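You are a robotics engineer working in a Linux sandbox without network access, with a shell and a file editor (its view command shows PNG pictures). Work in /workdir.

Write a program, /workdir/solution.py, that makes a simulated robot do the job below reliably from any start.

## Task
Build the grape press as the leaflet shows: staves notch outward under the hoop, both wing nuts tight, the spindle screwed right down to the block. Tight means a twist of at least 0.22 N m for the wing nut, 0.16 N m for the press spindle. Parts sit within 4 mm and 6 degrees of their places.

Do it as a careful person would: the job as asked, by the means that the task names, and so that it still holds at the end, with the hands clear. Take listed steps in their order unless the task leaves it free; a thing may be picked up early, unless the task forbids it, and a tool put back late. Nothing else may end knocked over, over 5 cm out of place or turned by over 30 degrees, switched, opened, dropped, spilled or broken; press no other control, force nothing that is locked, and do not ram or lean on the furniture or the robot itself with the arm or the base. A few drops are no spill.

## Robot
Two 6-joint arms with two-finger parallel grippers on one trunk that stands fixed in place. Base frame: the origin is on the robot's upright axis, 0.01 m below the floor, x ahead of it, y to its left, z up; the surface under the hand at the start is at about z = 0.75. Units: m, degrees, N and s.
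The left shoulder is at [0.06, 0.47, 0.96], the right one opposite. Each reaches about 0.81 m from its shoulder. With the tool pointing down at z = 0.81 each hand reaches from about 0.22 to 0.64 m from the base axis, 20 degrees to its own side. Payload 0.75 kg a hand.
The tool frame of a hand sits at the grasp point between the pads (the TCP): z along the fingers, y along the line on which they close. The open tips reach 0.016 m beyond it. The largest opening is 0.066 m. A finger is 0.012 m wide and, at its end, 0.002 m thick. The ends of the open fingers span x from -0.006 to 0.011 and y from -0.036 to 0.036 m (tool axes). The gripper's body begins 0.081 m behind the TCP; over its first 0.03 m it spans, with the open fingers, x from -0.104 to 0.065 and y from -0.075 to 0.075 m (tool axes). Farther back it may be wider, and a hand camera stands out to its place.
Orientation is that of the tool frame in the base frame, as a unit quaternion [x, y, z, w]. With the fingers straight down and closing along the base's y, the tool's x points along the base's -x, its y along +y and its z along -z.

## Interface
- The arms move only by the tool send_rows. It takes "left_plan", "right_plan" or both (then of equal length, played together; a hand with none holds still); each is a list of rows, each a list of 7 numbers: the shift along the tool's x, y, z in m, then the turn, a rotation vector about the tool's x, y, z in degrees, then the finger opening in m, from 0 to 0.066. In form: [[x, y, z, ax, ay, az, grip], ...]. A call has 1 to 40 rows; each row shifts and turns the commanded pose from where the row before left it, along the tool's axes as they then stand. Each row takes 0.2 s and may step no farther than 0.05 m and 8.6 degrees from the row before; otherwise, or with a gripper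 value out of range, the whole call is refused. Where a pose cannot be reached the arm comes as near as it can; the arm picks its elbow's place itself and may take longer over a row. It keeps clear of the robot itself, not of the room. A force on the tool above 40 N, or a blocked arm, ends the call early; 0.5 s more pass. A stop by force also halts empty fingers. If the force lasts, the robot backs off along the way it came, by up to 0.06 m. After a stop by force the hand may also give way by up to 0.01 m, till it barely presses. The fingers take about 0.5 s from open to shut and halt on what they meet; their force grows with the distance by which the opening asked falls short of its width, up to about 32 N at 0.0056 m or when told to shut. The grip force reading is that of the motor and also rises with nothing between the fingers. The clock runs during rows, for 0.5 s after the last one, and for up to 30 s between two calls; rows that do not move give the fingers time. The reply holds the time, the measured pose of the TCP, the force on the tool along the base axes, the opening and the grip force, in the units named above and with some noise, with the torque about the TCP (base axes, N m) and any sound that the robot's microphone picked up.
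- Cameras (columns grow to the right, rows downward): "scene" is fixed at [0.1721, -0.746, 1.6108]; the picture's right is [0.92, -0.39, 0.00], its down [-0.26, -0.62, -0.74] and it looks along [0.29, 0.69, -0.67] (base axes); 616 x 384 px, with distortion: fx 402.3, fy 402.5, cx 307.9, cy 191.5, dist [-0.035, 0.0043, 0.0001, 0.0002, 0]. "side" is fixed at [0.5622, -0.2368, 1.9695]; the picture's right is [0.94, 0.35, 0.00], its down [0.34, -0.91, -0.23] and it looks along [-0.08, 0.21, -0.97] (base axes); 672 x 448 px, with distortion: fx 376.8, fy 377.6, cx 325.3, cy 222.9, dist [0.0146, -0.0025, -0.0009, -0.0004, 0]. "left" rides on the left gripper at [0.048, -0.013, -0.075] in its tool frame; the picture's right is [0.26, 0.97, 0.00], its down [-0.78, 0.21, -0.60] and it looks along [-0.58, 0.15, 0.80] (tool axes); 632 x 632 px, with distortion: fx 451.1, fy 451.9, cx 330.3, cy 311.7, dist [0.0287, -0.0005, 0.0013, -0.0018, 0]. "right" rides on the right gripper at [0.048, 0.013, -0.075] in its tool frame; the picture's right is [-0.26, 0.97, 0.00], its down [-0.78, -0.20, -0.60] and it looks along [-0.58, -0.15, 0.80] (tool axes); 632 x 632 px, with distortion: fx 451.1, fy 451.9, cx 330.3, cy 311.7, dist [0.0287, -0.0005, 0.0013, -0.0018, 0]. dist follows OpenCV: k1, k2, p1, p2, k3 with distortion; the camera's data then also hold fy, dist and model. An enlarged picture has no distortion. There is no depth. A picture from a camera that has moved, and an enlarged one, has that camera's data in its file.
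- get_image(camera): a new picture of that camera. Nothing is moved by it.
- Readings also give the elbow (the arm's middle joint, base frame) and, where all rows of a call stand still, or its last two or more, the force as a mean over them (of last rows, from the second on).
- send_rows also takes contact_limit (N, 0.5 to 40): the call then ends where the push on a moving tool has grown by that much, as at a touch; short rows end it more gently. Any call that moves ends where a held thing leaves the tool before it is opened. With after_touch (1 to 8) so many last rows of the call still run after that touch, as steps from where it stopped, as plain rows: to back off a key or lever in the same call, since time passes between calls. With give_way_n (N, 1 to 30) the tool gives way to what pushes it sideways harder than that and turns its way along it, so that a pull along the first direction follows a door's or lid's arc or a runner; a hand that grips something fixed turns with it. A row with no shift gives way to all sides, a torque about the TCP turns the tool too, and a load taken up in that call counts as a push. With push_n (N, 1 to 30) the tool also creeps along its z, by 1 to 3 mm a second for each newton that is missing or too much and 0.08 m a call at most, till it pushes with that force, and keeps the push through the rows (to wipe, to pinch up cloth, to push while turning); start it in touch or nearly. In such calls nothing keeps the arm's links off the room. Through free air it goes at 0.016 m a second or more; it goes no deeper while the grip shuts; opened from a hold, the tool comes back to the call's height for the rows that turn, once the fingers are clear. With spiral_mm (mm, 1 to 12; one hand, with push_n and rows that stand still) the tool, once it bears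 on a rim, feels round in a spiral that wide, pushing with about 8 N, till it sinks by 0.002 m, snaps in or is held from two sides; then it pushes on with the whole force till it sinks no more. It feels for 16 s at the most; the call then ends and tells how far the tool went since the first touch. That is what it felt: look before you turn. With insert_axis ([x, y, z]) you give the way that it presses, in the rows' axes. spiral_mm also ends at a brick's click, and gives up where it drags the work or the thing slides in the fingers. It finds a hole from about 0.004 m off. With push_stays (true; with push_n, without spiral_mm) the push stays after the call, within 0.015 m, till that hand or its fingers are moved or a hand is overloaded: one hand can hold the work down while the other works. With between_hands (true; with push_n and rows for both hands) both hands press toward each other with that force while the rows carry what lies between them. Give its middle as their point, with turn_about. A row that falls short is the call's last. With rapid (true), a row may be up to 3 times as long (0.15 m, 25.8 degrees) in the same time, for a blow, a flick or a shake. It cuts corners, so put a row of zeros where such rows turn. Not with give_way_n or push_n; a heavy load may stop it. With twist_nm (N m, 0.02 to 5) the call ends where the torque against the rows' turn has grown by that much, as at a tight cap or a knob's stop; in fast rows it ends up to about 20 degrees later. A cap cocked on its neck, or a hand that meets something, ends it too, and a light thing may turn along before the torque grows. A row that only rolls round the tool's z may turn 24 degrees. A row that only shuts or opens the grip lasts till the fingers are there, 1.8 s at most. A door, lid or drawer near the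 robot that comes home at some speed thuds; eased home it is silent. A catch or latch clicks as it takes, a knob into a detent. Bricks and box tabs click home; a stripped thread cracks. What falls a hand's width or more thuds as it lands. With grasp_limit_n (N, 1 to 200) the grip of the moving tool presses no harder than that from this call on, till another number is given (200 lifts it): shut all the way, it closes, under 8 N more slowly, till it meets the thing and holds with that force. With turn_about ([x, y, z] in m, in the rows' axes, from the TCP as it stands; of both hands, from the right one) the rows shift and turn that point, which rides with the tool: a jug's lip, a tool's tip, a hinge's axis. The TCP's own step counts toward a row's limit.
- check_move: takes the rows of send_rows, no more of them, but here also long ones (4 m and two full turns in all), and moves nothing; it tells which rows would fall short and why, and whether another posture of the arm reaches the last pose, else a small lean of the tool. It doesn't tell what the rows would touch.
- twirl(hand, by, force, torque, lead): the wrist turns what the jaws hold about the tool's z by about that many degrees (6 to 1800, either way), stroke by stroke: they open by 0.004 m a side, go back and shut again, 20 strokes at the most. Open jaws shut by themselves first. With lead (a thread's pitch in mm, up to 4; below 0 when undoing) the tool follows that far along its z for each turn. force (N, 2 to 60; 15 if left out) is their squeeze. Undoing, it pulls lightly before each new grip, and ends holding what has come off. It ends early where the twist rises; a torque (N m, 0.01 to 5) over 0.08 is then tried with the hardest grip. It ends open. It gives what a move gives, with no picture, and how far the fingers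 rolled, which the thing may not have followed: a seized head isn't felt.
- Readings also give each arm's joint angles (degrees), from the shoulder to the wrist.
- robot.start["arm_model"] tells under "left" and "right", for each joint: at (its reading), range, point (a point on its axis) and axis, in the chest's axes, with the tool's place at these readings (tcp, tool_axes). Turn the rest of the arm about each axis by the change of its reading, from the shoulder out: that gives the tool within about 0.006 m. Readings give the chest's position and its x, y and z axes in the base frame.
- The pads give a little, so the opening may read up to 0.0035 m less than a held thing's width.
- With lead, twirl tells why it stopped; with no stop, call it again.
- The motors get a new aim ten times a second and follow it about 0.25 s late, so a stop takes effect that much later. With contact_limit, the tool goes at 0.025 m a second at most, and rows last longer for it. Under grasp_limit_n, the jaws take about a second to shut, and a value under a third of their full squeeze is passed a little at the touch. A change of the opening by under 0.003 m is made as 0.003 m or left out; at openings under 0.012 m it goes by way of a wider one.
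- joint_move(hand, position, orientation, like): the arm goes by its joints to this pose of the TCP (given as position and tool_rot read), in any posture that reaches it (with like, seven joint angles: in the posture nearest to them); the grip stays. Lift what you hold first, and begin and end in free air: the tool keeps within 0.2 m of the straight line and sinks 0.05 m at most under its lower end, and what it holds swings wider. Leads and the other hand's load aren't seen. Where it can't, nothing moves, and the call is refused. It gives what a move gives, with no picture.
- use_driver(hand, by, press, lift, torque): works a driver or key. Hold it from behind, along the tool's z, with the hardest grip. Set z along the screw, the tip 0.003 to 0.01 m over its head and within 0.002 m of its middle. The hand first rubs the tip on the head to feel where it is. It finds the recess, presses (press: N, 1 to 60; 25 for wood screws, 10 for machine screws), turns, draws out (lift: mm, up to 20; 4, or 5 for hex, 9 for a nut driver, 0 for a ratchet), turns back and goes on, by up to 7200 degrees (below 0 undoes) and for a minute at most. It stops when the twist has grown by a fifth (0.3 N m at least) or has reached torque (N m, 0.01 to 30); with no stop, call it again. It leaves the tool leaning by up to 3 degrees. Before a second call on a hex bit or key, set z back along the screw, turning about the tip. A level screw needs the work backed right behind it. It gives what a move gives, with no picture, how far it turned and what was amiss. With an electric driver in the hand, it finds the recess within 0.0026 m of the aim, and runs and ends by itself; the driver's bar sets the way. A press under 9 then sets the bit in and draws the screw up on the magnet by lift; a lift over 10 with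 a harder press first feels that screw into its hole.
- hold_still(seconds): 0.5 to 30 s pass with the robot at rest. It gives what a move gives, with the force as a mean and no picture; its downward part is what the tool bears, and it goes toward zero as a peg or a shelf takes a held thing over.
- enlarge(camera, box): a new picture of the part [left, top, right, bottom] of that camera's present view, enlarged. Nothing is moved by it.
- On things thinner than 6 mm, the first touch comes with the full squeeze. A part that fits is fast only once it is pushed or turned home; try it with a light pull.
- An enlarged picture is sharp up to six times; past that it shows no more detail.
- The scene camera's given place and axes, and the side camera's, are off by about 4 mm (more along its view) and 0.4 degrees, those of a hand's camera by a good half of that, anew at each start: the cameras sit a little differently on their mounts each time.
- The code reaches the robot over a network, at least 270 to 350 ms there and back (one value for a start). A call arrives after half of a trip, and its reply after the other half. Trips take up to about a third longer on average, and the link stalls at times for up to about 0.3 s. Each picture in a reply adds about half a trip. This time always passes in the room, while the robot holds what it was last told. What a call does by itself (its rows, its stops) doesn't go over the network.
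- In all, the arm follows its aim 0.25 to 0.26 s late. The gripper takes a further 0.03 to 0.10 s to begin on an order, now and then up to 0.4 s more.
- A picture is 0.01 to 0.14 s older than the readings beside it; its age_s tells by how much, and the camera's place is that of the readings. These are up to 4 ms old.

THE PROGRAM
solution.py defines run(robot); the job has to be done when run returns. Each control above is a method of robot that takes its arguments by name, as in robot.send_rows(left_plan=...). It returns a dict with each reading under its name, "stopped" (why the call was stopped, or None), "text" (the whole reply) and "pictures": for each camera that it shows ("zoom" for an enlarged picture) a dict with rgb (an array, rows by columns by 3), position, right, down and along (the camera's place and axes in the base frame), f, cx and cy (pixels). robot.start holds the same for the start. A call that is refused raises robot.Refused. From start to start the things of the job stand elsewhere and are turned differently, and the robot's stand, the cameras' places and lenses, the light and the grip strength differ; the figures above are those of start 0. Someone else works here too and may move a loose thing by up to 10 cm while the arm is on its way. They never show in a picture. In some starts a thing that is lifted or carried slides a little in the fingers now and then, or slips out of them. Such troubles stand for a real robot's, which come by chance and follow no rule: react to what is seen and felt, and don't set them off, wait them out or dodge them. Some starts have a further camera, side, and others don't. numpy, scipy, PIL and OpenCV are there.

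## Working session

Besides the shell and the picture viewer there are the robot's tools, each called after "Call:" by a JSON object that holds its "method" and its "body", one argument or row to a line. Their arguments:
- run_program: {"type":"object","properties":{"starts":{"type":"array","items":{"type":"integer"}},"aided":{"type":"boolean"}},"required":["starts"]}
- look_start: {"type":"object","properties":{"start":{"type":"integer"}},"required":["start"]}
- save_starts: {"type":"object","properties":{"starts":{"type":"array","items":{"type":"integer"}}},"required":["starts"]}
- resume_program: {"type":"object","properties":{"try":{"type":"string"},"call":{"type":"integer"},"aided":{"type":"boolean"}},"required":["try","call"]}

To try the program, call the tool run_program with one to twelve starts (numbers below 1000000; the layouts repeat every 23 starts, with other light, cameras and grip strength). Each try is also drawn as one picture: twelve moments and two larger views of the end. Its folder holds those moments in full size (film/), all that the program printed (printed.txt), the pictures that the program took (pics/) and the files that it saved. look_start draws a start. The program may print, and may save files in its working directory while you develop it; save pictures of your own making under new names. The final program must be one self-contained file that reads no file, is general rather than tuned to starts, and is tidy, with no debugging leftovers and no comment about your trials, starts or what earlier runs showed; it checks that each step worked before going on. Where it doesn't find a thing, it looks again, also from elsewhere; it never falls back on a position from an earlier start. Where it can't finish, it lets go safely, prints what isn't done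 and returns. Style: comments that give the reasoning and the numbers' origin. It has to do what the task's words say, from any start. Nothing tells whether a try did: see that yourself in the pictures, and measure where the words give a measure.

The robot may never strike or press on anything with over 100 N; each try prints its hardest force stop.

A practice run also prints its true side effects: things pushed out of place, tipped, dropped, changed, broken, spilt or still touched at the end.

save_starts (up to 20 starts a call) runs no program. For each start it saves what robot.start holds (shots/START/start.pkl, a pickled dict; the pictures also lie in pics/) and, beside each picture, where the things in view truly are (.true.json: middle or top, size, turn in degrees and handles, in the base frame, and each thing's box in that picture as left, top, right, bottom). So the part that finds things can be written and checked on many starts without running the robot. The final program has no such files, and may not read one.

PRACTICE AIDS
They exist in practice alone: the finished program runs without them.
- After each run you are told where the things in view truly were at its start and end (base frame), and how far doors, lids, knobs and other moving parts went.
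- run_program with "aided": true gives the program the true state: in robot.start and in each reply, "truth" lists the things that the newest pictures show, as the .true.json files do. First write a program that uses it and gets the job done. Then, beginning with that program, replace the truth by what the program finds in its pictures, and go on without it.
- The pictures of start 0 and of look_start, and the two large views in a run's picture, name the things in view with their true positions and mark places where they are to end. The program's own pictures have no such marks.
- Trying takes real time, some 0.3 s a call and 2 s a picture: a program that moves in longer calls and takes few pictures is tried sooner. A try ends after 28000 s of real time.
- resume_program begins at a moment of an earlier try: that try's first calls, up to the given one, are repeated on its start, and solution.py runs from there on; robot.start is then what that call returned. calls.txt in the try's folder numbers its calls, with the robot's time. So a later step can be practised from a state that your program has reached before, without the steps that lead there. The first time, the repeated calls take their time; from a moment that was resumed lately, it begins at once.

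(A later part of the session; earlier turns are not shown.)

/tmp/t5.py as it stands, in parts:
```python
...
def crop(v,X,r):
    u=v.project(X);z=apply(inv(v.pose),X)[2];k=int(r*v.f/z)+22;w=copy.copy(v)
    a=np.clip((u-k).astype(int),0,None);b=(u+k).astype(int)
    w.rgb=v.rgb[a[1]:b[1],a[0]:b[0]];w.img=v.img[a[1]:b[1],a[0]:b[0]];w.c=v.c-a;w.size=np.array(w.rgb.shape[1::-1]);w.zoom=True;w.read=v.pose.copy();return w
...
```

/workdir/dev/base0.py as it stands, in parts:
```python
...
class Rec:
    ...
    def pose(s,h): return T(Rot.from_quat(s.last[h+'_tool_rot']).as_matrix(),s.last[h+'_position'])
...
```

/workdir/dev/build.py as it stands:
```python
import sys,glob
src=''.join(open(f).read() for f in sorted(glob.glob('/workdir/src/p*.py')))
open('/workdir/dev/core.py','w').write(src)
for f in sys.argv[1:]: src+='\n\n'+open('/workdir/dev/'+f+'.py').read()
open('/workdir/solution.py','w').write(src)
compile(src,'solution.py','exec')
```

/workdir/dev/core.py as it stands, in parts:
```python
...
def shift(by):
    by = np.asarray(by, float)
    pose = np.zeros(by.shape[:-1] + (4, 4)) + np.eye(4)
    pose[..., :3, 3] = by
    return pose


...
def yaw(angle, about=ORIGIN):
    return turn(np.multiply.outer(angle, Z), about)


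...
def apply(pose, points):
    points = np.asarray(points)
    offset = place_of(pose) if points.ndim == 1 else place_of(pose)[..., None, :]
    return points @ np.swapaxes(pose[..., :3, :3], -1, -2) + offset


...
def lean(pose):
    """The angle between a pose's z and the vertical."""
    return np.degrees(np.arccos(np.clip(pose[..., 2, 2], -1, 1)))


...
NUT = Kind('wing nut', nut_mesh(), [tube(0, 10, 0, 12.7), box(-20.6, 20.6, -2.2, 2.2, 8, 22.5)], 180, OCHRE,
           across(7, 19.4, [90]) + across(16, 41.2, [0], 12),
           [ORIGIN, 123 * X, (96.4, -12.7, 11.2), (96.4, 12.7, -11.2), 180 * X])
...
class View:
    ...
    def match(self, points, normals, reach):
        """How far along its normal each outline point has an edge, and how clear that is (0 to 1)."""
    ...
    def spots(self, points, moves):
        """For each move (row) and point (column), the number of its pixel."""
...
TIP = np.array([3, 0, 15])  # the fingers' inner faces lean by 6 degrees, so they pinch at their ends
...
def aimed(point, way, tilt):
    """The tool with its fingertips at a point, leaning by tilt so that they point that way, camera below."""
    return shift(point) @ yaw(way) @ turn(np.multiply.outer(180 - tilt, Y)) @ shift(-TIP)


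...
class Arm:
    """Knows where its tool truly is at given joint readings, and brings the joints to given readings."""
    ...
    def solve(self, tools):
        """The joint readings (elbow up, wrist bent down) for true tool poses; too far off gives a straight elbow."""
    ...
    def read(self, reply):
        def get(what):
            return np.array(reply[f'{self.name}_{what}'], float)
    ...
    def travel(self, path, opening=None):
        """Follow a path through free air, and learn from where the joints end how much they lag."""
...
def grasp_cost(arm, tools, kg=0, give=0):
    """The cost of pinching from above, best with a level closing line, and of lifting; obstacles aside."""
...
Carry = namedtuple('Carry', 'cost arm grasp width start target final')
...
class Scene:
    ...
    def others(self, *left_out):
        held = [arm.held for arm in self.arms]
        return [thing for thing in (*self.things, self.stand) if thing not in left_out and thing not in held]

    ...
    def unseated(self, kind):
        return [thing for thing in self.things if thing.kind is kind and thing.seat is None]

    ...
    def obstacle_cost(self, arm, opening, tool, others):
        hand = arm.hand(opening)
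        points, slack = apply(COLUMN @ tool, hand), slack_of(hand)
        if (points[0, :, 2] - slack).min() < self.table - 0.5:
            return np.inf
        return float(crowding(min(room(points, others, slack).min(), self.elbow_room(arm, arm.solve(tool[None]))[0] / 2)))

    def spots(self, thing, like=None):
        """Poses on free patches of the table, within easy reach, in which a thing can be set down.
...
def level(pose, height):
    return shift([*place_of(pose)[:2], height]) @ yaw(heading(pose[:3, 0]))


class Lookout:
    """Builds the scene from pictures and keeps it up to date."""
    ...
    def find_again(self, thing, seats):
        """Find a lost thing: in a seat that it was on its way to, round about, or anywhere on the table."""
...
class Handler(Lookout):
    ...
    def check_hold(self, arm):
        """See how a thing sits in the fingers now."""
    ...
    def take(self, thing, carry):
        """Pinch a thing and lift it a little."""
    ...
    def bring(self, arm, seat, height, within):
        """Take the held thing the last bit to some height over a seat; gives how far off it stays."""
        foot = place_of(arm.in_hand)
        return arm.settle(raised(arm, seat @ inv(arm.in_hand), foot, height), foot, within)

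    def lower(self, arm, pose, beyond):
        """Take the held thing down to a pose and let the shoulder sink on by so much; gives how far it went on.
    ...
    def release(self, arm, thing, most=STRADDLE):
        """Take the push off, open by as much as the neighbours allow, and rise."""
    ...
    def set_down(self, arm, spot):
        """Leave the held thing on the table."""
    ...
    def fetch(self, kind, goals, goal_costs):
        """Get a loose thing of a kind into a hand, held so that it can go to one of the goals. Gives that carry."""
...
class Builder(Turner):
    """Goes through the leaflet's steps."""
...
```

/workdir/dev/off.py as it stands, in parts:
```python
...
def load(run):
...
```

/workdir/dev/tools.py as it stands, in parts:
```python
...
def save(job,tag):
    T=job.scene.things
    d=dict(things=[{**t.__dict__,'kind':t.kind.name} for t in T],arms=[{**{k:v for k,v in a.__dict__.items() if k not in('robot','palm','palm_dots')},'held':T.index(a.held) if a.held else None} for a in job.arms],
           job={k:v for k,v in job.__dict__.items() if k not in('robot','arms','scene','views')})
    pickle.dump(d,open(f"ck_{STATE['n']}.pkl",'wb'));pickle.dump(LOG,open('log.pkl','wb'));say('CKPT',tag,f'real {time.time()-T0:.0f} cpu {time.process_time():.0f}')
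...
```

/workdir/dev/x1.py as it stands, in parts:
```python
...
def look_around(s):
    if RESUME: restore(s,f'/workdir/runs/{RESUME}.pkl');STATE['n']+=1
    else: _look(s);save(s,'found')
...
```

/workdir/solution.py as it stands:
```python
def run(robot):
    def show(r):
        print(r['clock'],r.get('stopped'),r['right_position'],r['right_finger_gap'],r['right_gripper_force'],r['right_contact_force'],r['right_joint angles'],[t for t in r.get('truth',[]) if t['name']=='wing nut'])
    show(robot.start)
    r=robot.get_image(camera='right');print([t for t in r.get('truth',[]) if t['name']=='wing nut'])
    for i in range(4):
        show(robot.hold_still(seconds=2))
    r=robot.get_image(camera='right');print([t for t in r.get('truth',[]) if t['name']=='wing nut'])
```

Call:
{"method": "resume_program", "body": {
  "try": "068_start301",
  "call": 982,
  "aided": true
}}

```text
start 301: the program ran to its end; ended at 1888 s after 6 calls; force stops 0; side effects: none; picture: runs/069_start301/film.png
truly, at the start (base frame, m): oak stave middle [0.515, 0.287, 0.784], turned -28.0 degrees; oak stave middle [0.347, 0.28, 0.784], turned -132.0 degrees; oak stave middle [0.386, 0.158, 0.784], turned -136.0 degrees; oak stave middle [0.378, 0.058, 0.784], turned 10.0 degrees; oak stave middle [0.508, 0.395, 0.784], turned 32.0 degrees; oak stave middle [0.627, 0.202, 0.784], turned 173.0 degrees; oak stave middle [0.619, 0.138, 0.784], turned 173.0 degrees; oak stave middle [0.612, 0.073, 0.784], turned 173.0 degrees; iron hoop middle [0.75, 0.184, 0.744], turned -9.0 degrees; pressing plate middle [0.534, -0.617, 0.757], turned -76.0 degrees; pressing block middle [0.685, -0.336, 0.779], turned 119.0 degrees; press beam middle [0.766, -0.444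, 0.748], turned -173.0 degrees; wing nut middle [0.446, -0.361, 0.748], turned -158.0 degrees; wing nut middle [0.405, -0.468, 0.748], turned -60.0 degrees; press spindle middle [0.522, -0.45, 0.753], turned -178.0 degrees
truly, at the end (base frame, m): oak stave middle [0.585, -0.098, 0.82], turned 38.0 degrees; oak stave middle [0.508, -0.089, 0.82], turned 128.0 degrees; oak stave middle [0.487, -0.126, 0.82], turned 172.0 degrees; oak stave middle [0.536, -0.187, 0.82], turned -97.0 degrees; oak stave middle [0.499, -0.167, 0.82], turned -142.0 degrees; oak stave middle [0.548, -0.078, 0.82], turned 84.0 degrees; oak stave middle [0.597, -0.139, 0.82], turned -7.0 degrees; oak stave middle [0.576, -0.175, 0.82], turned -53.0 degrees; iron hoop middle [0.543, -0.133, 0.861], turned -97.0 degrees; pressing plate middle [0.544, -0.13, 0.811], turned 25.0 degrees; pressing block middle [0.544, -0.13, 0.845], turned 133.0 degrees; press beam middle [0.543, -0.132, 0.913], turned -97.0 degrees; wing nut middle [0.577, 0.022, 0.745], turned -136.0 degrees; wing nut middle [0.53, -0.237, 0.929], turned 79.0 degrees; press spindle middle [0.522, -0.45, 0.753], turned -178.0 degrees; leaflet middle [0.858, -0.17, 0.869], turned -97.0 degrees
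387, 0.9606] 0.0172 30.3 [21.0, 11.0, -2.0] [29.8, 44.2, 0.0, 56.3, 52.5, 54.4, -80.8] [{'name': 'wing nut', 'centre': [0.555, -0.025, 0.948], 'size': [0.042, 0.021, 0.023], 'yaw': 88.0, 'tilt': 1, 'foot_top_z': [0.936, 0.96]}, {'name': 'wing nut', 'centre': [0.53, -0.237, 0.929], 'size': [0.042, 0.021, 0.023], 'yaw': 79.0, 'tilt': 0, 'foot_top_z': [0.918, 0.941]}]
[{'name': 'wing nut', 'centre': [0.555, -0.025, 0.948], 'size': [0.042, 0.021, 0.023], 'yaw': 88.0, 'tilt': 1, 'foot_top_z': [0.936, 0.96]}, {'name': 'wing nut', 'centre': [0.53, -0.237, 0.929], 'size': [0.042, 0.021, 0.023], 'yaw': 79.0, 'tilt': 0, 'foot_top_z': [0.918, 0.941]}]
1878.9 None [0.554, -0.0383, 0.9611] 0.0 23.5 [20.9, 10.7, -1.1] [29.8, 44.1, 0.0, 56.3, 52.5, 54.3, -80.8] [{'name': 'wing nut', 'centre': [0.577, 0.022, 0.745], 'size': [0.042, 0.021, 0.023], 'yaw': -136.0, 'tilt': 97, 'foot_top_z': [0.729, 0.762]}, {'name': 'wing nut', 'centre': [0.53, -0.237, 0.929], 'size': [0.042, 0.021, 0.023], 'yaw': 79.0, 'tilt': 0, 'foot_top_z': [0.918, 0.941]}]
1881.7 None [0.554, -0.0383, 0.9611] 0.0 23.3 [20.5, 10.4, -2.6] [29.8, 44.1, 0.0, 56.3, 52.5, 54.3, -80.8] [{'name': 'wing nut', 'centre': [0.577, 0.022, 0.745], 'size': [0.042, 0.021, 0.023], 'yaw': -136.0, 'tilt': 97, 'foot_top_z': [0.729, 0.762]}, {'name': 'wing nut', 'centre': [0.53, -0.237, 0.929], 'size': [0.042, 0.021, 0.023], 'yaw': 79.0, 'tilt': 0, 'foot_top_z': [0.918, 0.941]}]
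1884.5 None [0.554, -0.0383, 0.9611] 0.0 23.9 [20.8, 10.3, -2.3] [29.8, 44.1, 0.0, 56.3, 52.5, 54.3, -80.8] [{'name': 'wing nut', 'centre': [0.577, 0.022, 0.745], 'size': [0.042, 0.021, 0.023], 'yaw': -136.0, 'tilt': 97, 'foot_top_z': [0.729, 0.762]}, {'name': 'wing nut', 'centre': [0.53, -0.237, 0.929], 'size': [0.042, 0.021, 0.023], 'yaw': 79.0, 'tilt': 0, 'foot_top_z': [0.918, 0.941]}]
1887.4 None [0.554, -0.0383, 0.9611] 0.0 23.8 [20.5, 9.6, -2.2] [29.8, 44.1, 0.0, 56.3, 52.5, 54.3, -80.8] [{'name': 'wing nut', 'centre': [0.577, 0.022, 0.745], 'size': [0.042, 0.021, 0.023], 'yaw': -136.0, 'tilt': 97, 'foot_top_z': [0.729, 0.762]}, {'name': 'wing nut', 'centre': [0.53, -0.237, 0.929], 'size': [0.042, 0.021, 0.023], 'yaw': 79.0, 'tilt': 0, 'foot_top_z': [0.918, 0.941]}]
[{'name': 'wing nut', 'centre': [0.577, 0.022, 0.745], 'size': [0.042, 0.021, 0.023], 'yaw': -136.0, 'tilt': 97, 'foot_top_z': [0.729, 0.762]}, {'name': 'wing nut', 'centre': [0.53, -0.237, 0.929], 'size': [0.042, 0.021, 0.023], 'yaw': 79.0, 'tilt': 0, 'foot_top_z': [0.918, 0.941]}]
```

```bash
cd /workdir && cp dev/final_v1.py solution.py; ls runs/069_start301/pics | tail -8; head -c 300 runs/069_start301/printed.txt; python3 - <<'E'
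from PIL import Image
import glob
f=sorted(glob.glob('runs/069_start301/pics/*right.png'));print(f[-3:])
ims=[Image.open(n).convert('RGB').crop((210,130,430,350)).resize((660,660),Image.BICUBIC) for n in ('runs/068_start301/pics/1034_right.png','runs/068_start301/pics/1038_right.png',f[-2])]
o=Image.new('RGB',(660*3,660))
for i,im in enumerate(ims): o.paste(im.point(lambda v:int(255*(v/255)**.6)),(660*i,0))
o.save('/tmp/m.png')
E
```

```text
1047_right.json
1047_right.png
1052_right.json
1052_right.png
1875.5 None [0.5542, -0.0387, 0.9606] 0.0172 30.3 [21.0, 11.0, -2.0] [29.8, 44.2, 0.0, 56.3, 52.5, 54.4, -80.8] [{'name': 'wing nut', 'centre': [0.555, -0.025, 0.948], 'size': [0.042, 0.021, 0.023], 'yaw': 88.0, 'tilt': 1, 'foot_top_z': [0.936, 0.96]}, {'name': 'wing nut', 'centre': [0.53, -0.237, 0['runs/069_start301/pics/1047_right.png', 'runs/069_start301/pics/1052_right.png']
```

View /tmp/m.png

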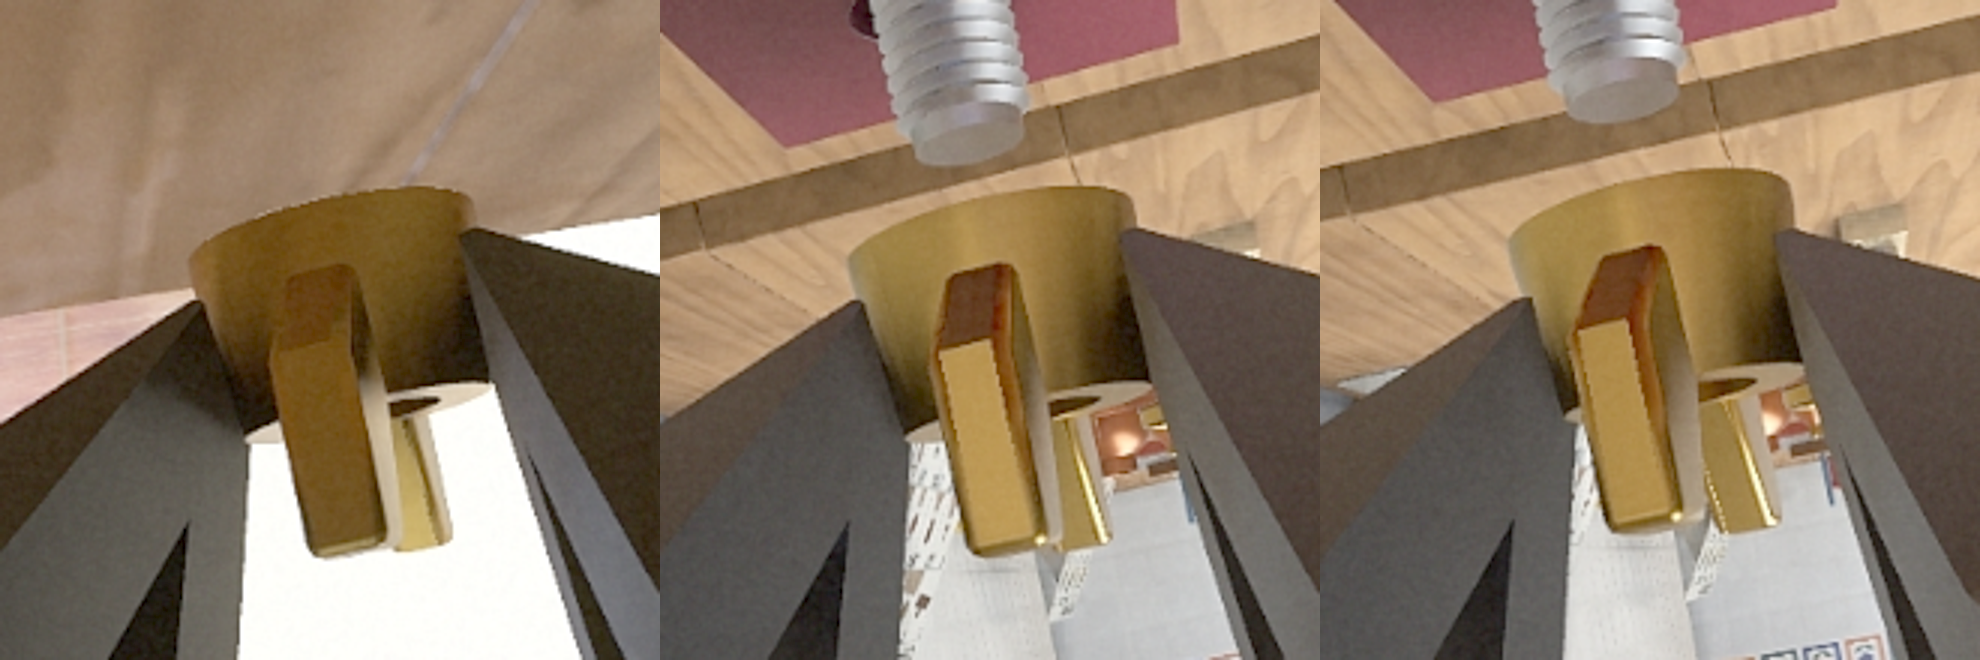

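```bash
cd /workdir; cmp solution.py dev/final_v1.py; grep -n "wing nut" runs/067_start90/trace.txt | cut -c1-260 | head -24; cat dev/tools.py | head -120
```

```text
15:[100 175s]       wing nut [-234.6 -296.    -0.     0.1  168.7] 
16:[100 175s]       wing nut [-172.7 -366.2    0.1    0.    87.7] 
463:[697 1238s] inspected wing nut [-172.4 -366.2    0.2    0.    87.9]
464:[697 1238s] TAKE wing nut right 19.4 swivel 0 [0. 0. 7.] tilt 30 cost 0.6 final True at [-172.4 -366.2    0.2    0.    87.9] ([0.344, -0.482, 0.758], 89.0, 0, [0.746, 0.769])
486:[728 1293s] likeliest wing nut 1 [ 511.2 -217.3  938.8] 0.69
494:[735 1316s] likeliest wing nut 1 [ 511.4 -217.7  938. ] 0.7
502:[742 1339s] likeliest wing nut 1 [ 511.6 -217.8  936.9] 0.69
510:[748 1362s] likeliest wing nut 1 [ 511.8 -217.8  936.4] 0.67
518:[754 1386s] likeliest wing nut 1 [ 511.6 -218.1  935.8] 0.67
526:[760 1409s] likeliest wing nut 1 [ 512.1 -218.1  934.9] 0.68
534:[766 1432s] likeliest wing nut 1 [ 511.9 -218.   934.5] 0.67
542:[772 1455s] likeliest wing nut 1 [ 511.9 -218.   933.5] 0.67
550:[778 1478s] likeliest wing nut 1 [ 511.8 -217.9  932.6] 0.69
558:[784 1501s] likeliest wing nut 1 [ 511.9 -218.   932.1] 0.64
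566:[790 1524s] likeliest wing nut 1 [ 511.9 -217.8  931.4] 0.67
574:[817 1576s] likeliest wing nut 1 [ 511.8 -217.6  930.6] 0.67
580:[837 1608s] likeliest wing nut 1 [ 511.  -216.8  929.8] 0.65
582:[837 1608s] CKPT wing nut real 1880 cpu 256
583:[841 1614s] inspected wing nut [-233.8 -295.9    0.5    0.2  169.2]
584:[841 1614s] TAKE wing nut right 19.4 swivel 0 [0. 0. 7.] tilt 7 cost 12.6 final False at [-233.8 -295.9    0.5    0.2  169.2] ([0.281, -0.413, 0.758], -10.0, 0, [0.746, 0.769])
607:[879 1692s] inspected wing nut [ -47.2 -479.     0.1    0.2   44.4]
608:[879 1692s] TAKE wing nut right 19.4 swivel 0 [0. 0. 7.] tilt 52 cost 2.1 final True at [ -47.2 -479.     0.1    0.2   44.4] ([0.472, -0.592, 0.758], -135.0, 0, [0.746, 0.769])
630:[913 1752s] likeliest wing nut 1 [507.8  -7.4 938.4] 0.62
638:[919 1772s] likeliest wing nut 1 [507.8  -7.4 938. ] 0.56
# ---- development layer: logging and overlays ----
import pickle, time, os, sys, traceback
np.set_printoptions(suppress=True,linewidth=200,precision=1)
LOG=[];T0=time.time();STATE={'n':0,'clock':0,'truth':[],'k':0}
class Rec:
    def __init__(s,robot):
        s.r=robot;s.start=robot.start;s.Refused=robot.Refused;LOG.append(('start',{},dict(robot.start),0));STATE['truth']=robot.start.get('truth',[])
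    def __getattr__(s,n):
        if n.startswith('_'): raise AttributeError(n)
        def f(**k):
            r=getattr(s.r,n)(**k);STATE['n']+=1;STATE['clock']=r.get('clock',STATE['clock']);STATE['last']=r
            if r.get('truth'): STATE['truth']=r['truth']
            q=dict(r);q['pictures']={c:{a:b for a,b in p.items() if a!='rgb'} for c,p in r['pictures'].items()}
            LOG.append((n,k,q,STATE['n']))
            extra=[l for l in r['text'].split('\n') if not l.startswith(('clock','left_','right_','left joints','right joints','chest','taken','stops so far'))]
            if extra and n not in('get_image','enlarge'): say('  !',n,' | '.join(extra)[:400])
            return r
        return f
def say(*a):
    with open('trace.txt','a') as f: print(f"[{STATE['n']} {STATE['clock']:.0f}s]",*a,file=f)
def draw(v,bodies,others=(),col=(0,255,0),im=None):
    if im is None: im=v.rgb.copy()
    if len(bodies):
        p,n=v.outline(bodies,others,4)
        for u in v.project(p): im[int(round(u[1])),int(round(u[0]))]=col
    return im
def snap(tag,views,bodies=(),others=()):
    STATE['k']+=1
    for i,v in enumerate(views): cv2.imwrite(f"d{STATE['n']:04d}_{STATE['k']:03d}_{tag}{i}.jpg",draw(v,bodies,others)[...,::-1],[cv2.IMWRITE_JPEG_QUALITY,92,cv2.IMWRITE_JPEG_SAMPLING_FACTOR,cv2.IMWRITE_JPEG_SAMPLING_FACTOR_444])
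_locate=locate
def locate(views,bodies,frame,span,doubt,others=(),*a,**k):
    f=_locate(views,bodies,frame,span,doubt,others,*a,**k);tag=sys._getframe(1).f_code.co_name
    if tag not in QUIET:
        say('   ',tag,f'sup {f.support:.2f} n {f.count}',untwist(inv(frame)@f.move@frame),'sd',np.sqrt(np.diag(inv(f.sureness+np.diag(1/np.square(doubt,dtype=float))))))
        snap(tag,views,[(m,f.move@p) for m,p in bodies],others)
    return f
QUIET=set()
KINDS={k.name:k for k in(BASE,PLATE,STAVE,HOOP,BLOCK,BEAM,NUT,SPINDLE)}
def truth_things(job):
    for t in LOG[0][2]['truth']:
        k=KINDS.get(t['name'])
        if k:
            th=Thing(k,shift([t['centre'][0]*1000,t['centre'][1]*1000,job.scene.table])@yaw(t['yaw']+(90 if k in(HOOP,BEAM) else 0))@k.rests[0]);th.rest=k.rests[0];job.scene.things.append(th)
def save(job,tag):
    T=job.scene.things
    d=dict(things=[{**t.__dict__,'kind':t.kind.name} for t in T],arms=[{**{k:v for k,v in a.__dict__.items() if k not in('robot','palm','palm_dots')},'held':T.index(a.held) if a.held else None} for a in job.arms],
           job={k:v for k,v in job.__dict__.items() if k not in('robot','arms','scene','views')})
    pickle.dump(d,open(f"ck_{STATE['n']}.pkl",'wb'));pickle.dump(LOG,open('log.pkl','wb'));say('CKPT',tag,f'real {time.time()-T0:.0f} cpu {time.process_time():.0f}')
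def restore(job,path):
    d=pickle.load(open(path,'rb'));T=[];K={k.name:k for k in globals().values() if isinstance(k,Kind)}
    for t in d['things']:
        th=Thing(K[t['kind']],t['pose']);th.__dict__.update({**t,'kind':K[t['kind']]});T.append(th)
    job.scene=Scene(job.arms,T[0]);job.scene.things=T;job.__dict__.update(d['job'])
    for a,x in zip(job.arms,d['arms']):
        now=a.joints;a.__dict__.update({**x,'held':None if x['held'] is None else T[x['held']]});say('resume diff',now-a.joints);far=abs(now-a.joints).max()>2;a.joints=now
        if far: a.jump(now+SAG)
    STATE['n']=int(path.split('_')[-1][:-4])
def guarded(f):
    def run(robot):
        try: f(Rec(robot))
        except Exception: say(traceback.format_exc());print(traceback.format_exc()[-600:])
        finally: pickle.dump(LOG,open('log.pkl','wb'));say('END',f'real {time.time()-T0:.0f} cpu {time.process_time():.0f}')
    return run
```

```bash
cd /workdir && sed -n 608,629p runs/067_start90/trace.txt | cut -c1-230; cat > dev/nutgap.py <<'E'
import glob,re,pickle,sys,numpy as np
rows=[]
name=sys.argv[1]
for f in sorted(glob.glob('/workdir/runs/0[4-6]*/trace.txt')):
    T=[(int(m[1]),m[2],float(m[3]),int(m[4])) for m in (re.match(r'\[(\d+) \d+s\] TAKE '+name+r' (\w+) ([\d.]+) .*?tilt (-?\d+)',l) for l in open(f)) if m]
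    if not T: continue
    try: L=pickle.load(open(f.replace('trace.txt','log.pkl'),'rb'))
    except Exception: continue
    for c,h,w,t in T:
        g=[]
        for n,k,q,i in L:
            if i<=c or n!='send_rows' or h+'_plan' not in k: continue
            if k[h+'_plan'][-1][6]==0: g.append((q['clock'],1000*q[h+'_finger_gap'],q[h+'_gripper_force']))
            elif g: break
        if len(g)>3: rows.append((w,t,f.split('/')[-2],c,np.array(g)))
pickle.dump(rows,open('/tmp/rows.pkl','wb'))
import collections
D=collections.defaultdict(list)
for w,t,r,c,g in rows: D[w,round(t/15)*15].append((r,c,g))
for k in sorted(D):
    G=[g for _,_,g in D[k]];first=np.array([np.median(g[:3,1]) for g in G]);drop=np.array([np.median(g[:3,1])-g[-1,1] for g in G])
    print(k,len(G),'first',np.percentile(first,[0,10,50,90,100]).round(1),'drop',np.sort(drop)[-4:].round(1),[(r,c,round(g[-1,0]-g[0,0])) for (r,c,g),d in zip(D[k],drop) if d>1])
E
timeout 300 dev/py nutgap.py 'wing nut'
```

```text
[879 1692s] TAKE wing nut right 19.4 swivel 0 [0. 0. 7.] tilt 52 cost 2.1 final True at [ -47.2 -479.     0.1    0.2   44.4] ([0.472, -0.592, 0.758], -135.0, 0, [0.746, 0.769])
[881 1697s]    settle 1.1 1 [ 0.6 -0.1  0.9  0.1 -0.3 -0.1] q [ -39.9   35.7  112.3   73.9   57.  -139.5]
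[882 1697s]     check_place sup 0.52 n 176 [ 0.1 -0.2  0.1 -0.1  0.  -0. ] sd [0.2 0.2 0.1 0.2 0.2 0.1]
[883 1699s]    settle 1.4 1 [-1.   0.9  0.   0.1 -0.1  0.1] q [ -39.9   40.1  111.4   75.8   56.  -143.4]
[884 1699s]     check_place sup 0.60 n 157 [-0.5 -0.8 -0.2  0.1  0.  -2.1] sd [0.2 0.2 0.1 0.2 0.2 0.2]
[888 1704s]    settle 0.8 4 [ 0.2 -0.4 -0.7  0.3 -0.4  0.2] q [ -40.1   40.1  112.3   78.1   55.3 -144.3]
[889 1706s]    grip 0 gap 17.9
[891 1708s]     check_hold sup 0.68 n 128 [ 0.1  0.5 -0.8 -0.3 -0.2 -0.1] sd [0.1 0.1 0.3 0.3 0.2 0.3]
[891 1708s]     check_hold sup 0.68 n 126 [ 0.2  0.6 -0.9 -0.8 -0.2  0.4] sd [0.1 0.1 0.3 0.3 0.2 0.3]
[893 1717s]    settle 2.0 1 [-0.4 -1.4 -1.3 -0.8  0.5  0.4] q [ 32.   42.4  58.1  54.   60.4 -76.8]
[896 1717s]     check_hold sup 0.66 n 216 [-0.5  0.2  1.  -0.3 -0.9  0.4] sd [0.1 0.1 0.1 0.2 0.2 0.3]
[896 1717s]     check_hold sup 0.69 n 212 [-0.5  0.3  1.1 -0.7 -1.   0.9] sd [0.1 0.1 0.1 0.3 0.2 0.3]
[900 1724s]    settle 0.9 4 [ 0.5 -0.2 -0.7  0.5  0.1 -0.1] q [ 32.   42.   60.1  55.   58.2 -78.9]
[901 1726s]    lower [-0.2  0.2 -0.4  0.1 -0.1 -0. ]
[904 1737s]   swing right 100 press False gap 17.6 tq [ 0.2 -0.2  0.3]
[907 1737s]     check_hold sup 0.47 n 230 [ 0.8  0.3  0.6  0.4  0.1 -0.4] sd [0.1 0.1 0.1 0.3 0.2 0.3]
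[907 1737s]     check_hold sup 0.66 n 239 [ 0.7 -0.5  0.8 -5.2 -0.4 -4.1] sd [0.1 0.1 0.1 0.3 0.2 0.3]
[907 1737s]    misfit [ 0.5 -0.5  0.4 86.4]
[907 1737s] START NUT True 16
[909 1741s]    grip 66.0 gap 65.8
[910 1743s]   stroke right [-265   50   17    8] 95
[912 1752s]    settle 1.0 1 [ 0.5 -0.4 -0.8 -0.3 -0.2 -0. ] q [ 32.6  46.3  50.4  50.2  65.1 -75.1]
(19.4, 0) 16 first [17.8 17.8 18.2 18.4 18.4] drop [ 0.   0.   1.1 18.3] [('043_start14', 1044, 19), ('045_start39', 831, 14)]
(19.4, 15) 21 first [18.  18.  18.2 18.4 18.4] drop [ 0.3  0.3  0.5 18.4] [('045_start36', 645, 40)]
(19.4, 30) 76 first [17.6 17.9 18.1 18.4 50.9] drop [ 1.2  1.4  1.7 17.8] [('050_start41', 782, 25), ('055_start57', 712, 39), ('059_start54', 802, 33), ('062_start72', 1108, 62), ('064_start79', 842, 36), ('067_start93', 743, 34)]
(19.4, 45) 76 first [17.4 17.8 18.  18.3 18.8] drop [18.1 18.1 18.2 18.2] [('043_start10', 904, 17), ('043_start16', 770, 18), ('043_start19', 847, 15), ('043_start7', 806, 10), ('043_start7', 831, 43), ('043_start7', 873, 19), ('044_start24', 976, 33), ('044_start28', 743, 33), ('044_start31', 935, 35), ('044_start35', 888, 37), ('045_start33', 634, 10), ('050_start41', 965, 32), ('061_start63', 884, 39), ('061_start65', 1167, 39), ('061_start68', 552, 34), ('064_start78', 578, 37), ('064_start78', 774, 41), ('067_start94', 926, 38), ('067_start97', 774, 28)]
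(19.4, 60) 8 first [ 3.9 13.2 17.8 18.2 18.2] drop [ 6.9 13.2 13.8 14.4] [('045_start99', 888, 30), ('061_start64', 958, 87), ('064_start82', 1020, 32), ('066_start84', 923, 68)]
(41.2, 15) 1 first [41. 41. 41. 41. 41.] drop [0.] []
(41.2, 45) 4 first [40.9 40.9 41.  41.1 41.1] drop [ 0.   0.   0.  40.9] [('043_start10', 960, 12)]
```

```bash
cd /workdir && python3 - <<'E'
import pickle,numpy as np
rows=pickle.load(open('/tmp/rows.pkl','rb'))
for w,t,r,c,g in rows:
    d=np.median(g[:3,1])-g[-1,1]
    if w<20 and d>1:
        out=[];last=None
        for tt,gap,f in g:
            if last is None or abs(gap-last)>.25: out.append(f'{tt-g[0,0]:.0f}:{gap:.1f}');last=gap
        print(r,c,t,f'F{np.median(g[:3,2]):.0f}',' '.join(out[:12]))
E
```

```text
043_start10 904 38 F29 0:18.0 11:0.0
043_start14 1044 0 F28 0:18.3 11:0.0
043_start16 770 45 F30 0:18.1 12:0.0
043_start19 847 38 F31 0:17.8 10:0.0
043_start7 806 38 F29 0:18.2 7:0.0
043_start7 831 38 F29 0:17.9 16:17.4 21:16.8 36:0.0
043_start7 873 38 F29 0:18.2 11:0.0
044_start24 976 38 F31 0:17.8 11:17.0 30:16.5
044_start28 743 45 F22 0:17.8 14:17.4 20:16.5 30:4.1
044_start31 935 45 F30 0:17.9 15:17.3 17:17.0 32:16.6
044_start35 888 52 F32 0:17.8 14:16.6 20:3.7 34:2.1
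045_start33 634 38 F21 0:18.1 5:0.0
045_start36 645 15 F25 0:18.4 21:17.6 33:0.0
045_start39 831 0 F33 0:18.2 10:17.1
045_start99 888 53 F31 0:18.2 2:17.8 17:17.5 27:17.2 30:10.9
050_start41 782 37 F33 0:17.8 11:16.9 19:0.0
050_start41 965 45 F33 0:18.0 20:17.3 29:16.6 32:16.2
055_start57 712 37 F33 0:18.2 16:17.1
059_start54 802 30 F33 0:18.0 11:17.0 29:16.3
061_start63 884 45 F20 0:18.0 25:17.5 35:16.5
061_start64 958 53 F29 0:17.6 12:3.8
061_start65 1167 45 F25 0:18.3 11:17.4 27:3.9
061_start68 552 38 F33 0:18.1 11:17.8 14:16.8
062_start72 1108 23 F33 0:18.4 22:17.6 50:17.2
064_start78 578 45 F27 0:18.0 12:16.7
064_start78 774 38 F27 0:18.0 13:17.7 22:17.3 34:0.0
064_start79 842 30 F33 0:18.0 13:16.6
064_start82 1020 53 F30 0:18.0 2:17.2 24:13.6 29:4.0
066_start84 923 53 F25 0:18.2 17:17.9 21:4.2 22:3.8
067_start93 743 37 F33 0:18.2 11:17.5 21:17.0
067_start94 926 52 F22 0:17.9 10:17.4 16:14.8 19:14.3 22:14.6 35:3.9
067_start97 774 45 F33 0:17.4 13:17.1 16:16.3
```

```bash
cd /workdir && cat dev/b.sh; tail -45 dev/x1.py | cut -c1-260; grep -n "def go\b" -A22 src/p5_find.py; grep -n "limits" src/*.py
```

```text
#!/bin/bash
# dev build; args are python lines appended
cd /workdir; python3 dev/build.py tools x1 && for l in "$@"; do echo "$l" >> solution.py; done
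    if RNG.random()<DROP.get(k,0) and STATE.get('dropped',0)<(1 if th.kind is STAVE else DROPS): STATE['drop']=4 if RNG.random()<DROP.get('low',.3) else int(RNG.integers(8,DROP.get('rows',60)));STATE['arm']=c.arm
wrapm(Handler,'take',before=_plan_drop)
wrapm(Handler,'lower',before=lambda *a:STATE.update(drop=None))
def _send_rows(s,**k):
    f=Rec.__getattr__(s,'send_rows');a=STATE.get('arm');key=a and a.name+'_plan'
    if STATE.get('drop') is not None and a.held and key in k:
        n=STATE['drop'];STATE['drop']-=len(k[key])
        if STATE['drop']<=0:
            STATE.update(drop=None,dropped=STATE['dropped']+1);say('DROP');rows=[list(r) for r in k[key][:min(n+2,35)]]+[[0]*7 for _ in range(5)]
            for r in rows[max(n-1,0):-3]: r[6]=min(a.gap/1000+.008,.066)
            r=f(**{key:rows});r['stopped']='dev drop';return r
    return f(**k)
Rec.send_rows=_send_rows
_install2=Builder.install
def install2(s,kind,goals,*a,**kw):
    STATE['dropped']=0
    try: _install2(s,kind,goals,*a,**kw)
    except Trouble as e:
        if not SKIP or kind is BEAM or 'dev stop' in str(e): raise
        say('GAVE UP',e);print('gave up',STATE['n'],e);save(s,'gave up');s.clear_hands()
        if not s.scene.missing(kind): s.scene.unseated(kind)[-1].seat=goals[np.argmin(a[1])] if kind is STAVE else np.eye(4)
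        elif kind is STAVE: s.scene.things.append(Thing(STAVE,shift([0,0,0]),goals[np.argmin(a[1])]))
        for k in STOCK: STOCK[k]-=s.scene.missing(k)
Builder.install=install2
def pack(v): return dict(call=v.call,pose=v.pose.copy(),free=cv2.imencode('.png',v.free)[1])
wrapm(View,'__init__',after=lambda r,n,s,p:setattr(s,'call',STATE['n']))
def _dump(s,views,points):
    if len(s.scene.things)>2: pickle.dump(dict(views=[pack(v) for v in views],points=points,things=[(t.kind.name,t.pose,t.seat) for t in s.scene.things]),open(f"sv_{STATE['n']}.pkl",'wb'))
wrapm(Lookout,'search',before=lambda s,v,c,f:_dump(s,v,c))
wrapm(Lookout,'find_askew',before=lambda s,k,p,v:_dump(s,v,[place_of(p[-1])]))
wrapm(Scene,'plan_shove',after=lambda r,n,s,th:say('SHOVE',th.kind.name,r[0].name,r[1],apply(inv(s.base.pose)@r[2][[0,-1]],TIP).round().tolist()))
NOSCREW=False;DROPS=1
_screw=Turner.screw_down
Turner.screw_down=lambda s,th:None if NOSCREW else _screw(s,th)
_survey=Lookout.survey
def survey(s,points,aside,cameras):
    if aside==-160 and any(t.seat is not None for t in s.scene.things) and SKIP: raise Trouble('dev: not found on the table')
    return _survey(s,points,aside,cameras)
Lookout.survey=survey
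NOSIDE=0
def _noside(r,n,s,robot):
    if RNG.random()<NOSIDE: s.fixed=['scene'];say('NOSIDE');print('no side camera')
wrapm(Lookout,'__init__',after=_noside)
_stand=Builder.stand_staves
Builder.stand_staves=lambda s:_stand(s) if s.scene.unseated(STAVE) else None
28:    def go(self, arm, tool, opening=None):
29-        """Take an arm to a tool pose, with the other one out of the way."""
30-        self.park(*(other for other in self.arms if other is not arm))
31-        self.drive(arm, tool, opening)
32-
33-    def drive(self, arm, tool, opening=None):
34-        for _ in range(6):  # near a straight elbow, the joints' friction alone can stop a call
35-            if arm.travel(self.scene.route(arm, tool), opening):
36-                return
37-        arm.balks.append(arm.solve(tool))
38-        raise Blocked(f'the {arm.name} arm keeps being stopped ({arm.stopped})')
39-
40-    def park(self, *arms):
41-        for arm in arms:
42-            if abs(arm.joints - PARKED).max() > 8:
43-                self.drive(arm, arm.frames(ALOFT)[5])
44-                arm.jump(PARKED)
45-
46-    def fixed_view(self, camera, picture):
47-        view = View(picture)
48-        view.pose = self.fixes[camera] @ view.pose
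49-        view.blockers += self.arms[0].bodies() + self.arms[1].bodies()
50-        return view
src/p3_arm.py:207:    def send(self, commands, opening=None, **limits):
src/p3_arm.py:213:            count = int(max(norm(way[:3]) / 49, norm(way[3:]) / 8.5)) + 1  # a row's limits
src/p3_arm.py:219:            self.read(self.robot.send_rows(**{f'{self.name}_plan': rows[first:first + 40]}, **limits))
src/p3_arm.py:230:    def follow(self, path, opening=None, press=0, **limits):
src/p3_arm.py:253:        return self.send(self.nominal(np.array(commands + [before + lead])), opening, **limits)
src/p3_arm.py:300:    def grip(self, opening, **limits):
src/p3_arm.py:301:        self.send([self.command] * 2, opening, **limits)
src/p3_arm.py:312:    """give: by how much the limits may be passed; the wrist still keeps bent."""
src/p4_plan.py:276:            if arm.held is thing:  # the grasp it has is a sure one: it costs half, and may pass the limits a little
```

```bash
cd /workdir && grep -n "flock\|lock" dev/x1.py | cut -c1-220; grep -n "^def run\|^run\|^def wrapm\|guarded" -A3 dev/x1.py | cut -c1-240 | head -50
```

```text
43:    with open(f'/tmp/lock{os.getpid()%2}','w') as f:
44:        fcntl.flock(f,fcntl.LOCK_EX);r=_search(s,*a)
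65:    if robot.start['clock']>1:
69:            if os.path.exists(c) and f"\n{f.split('_')[-1][:-4]} {robot.start['clock']:.1f} s" in open(c).read(): RESUME=f[14:-4]
70:        print('resume',RESUME,robot.start['clock']);assert RESUME
7:def wrapm(cls,name,before=None,after=None):
8-    f=getattr(cls,name)
9-    def g(s,*a,**k):
10-        n=STATE['n']
--
62:@guarded
63:def run(robot):
64-    global RESUME
65-    if robot.start['clock']>1:
66-        import glob
```

```bash
cd /workdir && sed -n 38,47p dev/x1.py | cut -c1-200; cat > dev/x4.py <<'E'
# experiment: creep of the nut in the fingers
import fcntl,ctypes
_search=Lookout.search
def search(s,*a):
    with open(f'/tmp/lock{os.getpid()%2}','w') as f:
        fcntl.flock(f,fcntl.LOCK_EX);return _search(s,*a)
Lookout.search=search
locate=_locate
LIMIT=[200]
_grip=Arm.grip
Arm.grip=lambda s,o,**k:_grip(s,o,**({'grasp_limit_n':LIMIT[0]} if o==0 else {}))
VARIANTS=[(-1.8,2.1,200),(1.5,2.1,200),(-3.3,2.1,10),(4,2.1,200),(-3.3,2.1,200),(1.5,2.1,10)]
ROUNDS=2;TILT=50
@guarded
def run(robot):
    b=Builder(robot);b.look_around();sc=b.scene;arm=b.arms[1];C=np.array([8,0,16.6])
    nut=min(sc.unseated(NUT),key=lambda t:abs(norm(t.middle-arm.shoulder)-480))
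    def grasps(s0,h0): return np.array([yaw(w)@aimed([s0,0,h0],0,TILT)@shift(TIP-C) for w in(0,180)])
    def cost(pose,g): return [c+sc.obstacle_cost(arm,34,pose@x,sc.others(nut)) if np.isfinite(c) else c for c,x in zip(grasp_cost(arm,pose@g),g)]
    for s0,h0,limit in VARIANTS*ROUNDS:
        try:
            g=grasps(s0,h0)
            if min(cost(nut.pose,g))>3 or lean(nut.pose)>10:
                LIMIT[0]=200;goals=np.array([p for p in sc.spots(nut,np.eye(4)) if min(cost(p,g))<2])
                c=b.fetch(NUT,goals,0);nut=c.arm.held;b.set_down(c.arm,c.target)
            x=g[np.argmin(cost(nut.pose,g))];LIMIT[0]=limit
            b.take(nut,Carry(0,arm,x,19.4,nut.pose,nut.pose,False));t0=STATE['clock']
            spot=level(nut.pose,sc.table)
            def corner(): return apply(inv(arm.in_hand),C)*[np.sign(x[0,2]),1,1]
            out=[arm.gap];c0=corner();top=arm.tool
            try:
                for i in range(4):
                    arm.travel(arm.solve(shift([[0,0,15],[0,10,30],[0,25,45],[0,10,30],[0,0,15],[0,0,0]]*2+[[0,0,-15],[0,0,-30]])@top));out.append(arm.gap)
                    if arm.gap<out[0]-1.1: break
                    arm.read(robot.hold_still(seconds=2.5));out.append(arm.gap)
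                    if arm.gap<out[0]-1.1: break
                b.check_hold(arm)
            finally: say('RES',s0,h0,limit,'corner',c0[::2],'moved',(corner()-c0)[::2],f"{STATE['clock']-t0:.0f}s F{STATE['last'].get('right_gripper_force')}",np.array(out))
            b.bring(arm,spot,3,(3,2,2));b.lower(arm,spot,5);b.release(arm,nut);nut.pose=spot
        except Lost as e:
            say('LOST');b.find_again(e.thing,[])
E
python3 dev/build.py tools x4
```

```text
wrapm(Turner,'best_stroke',after=lambda r,n,*a:say('  stroke',r[0].name,np.array(r[1]),r[2]))
wrapm(Turner,'start_nut',after=lambda r,n,*a:say('START NUT',r,n))
import fcntl,ctypes,resource
_search=Lookout.search
def search(s,*a):
    with open(f'/tmp/lock{os.getpid()%2}','w') as f:
        fcntl.flock(f,fcntl.LOCK_EX);r=_search(s,*a)
        for v in a[0]: v.edges,v.maps,v.telling=None,{},v.free
        ctypes.CDLL('libc.so.6').malloc_trim(0);say('searched',r,'MB',resource.getrusage(0).ru_maxrss//1024);return r
Lookout.search=search
```

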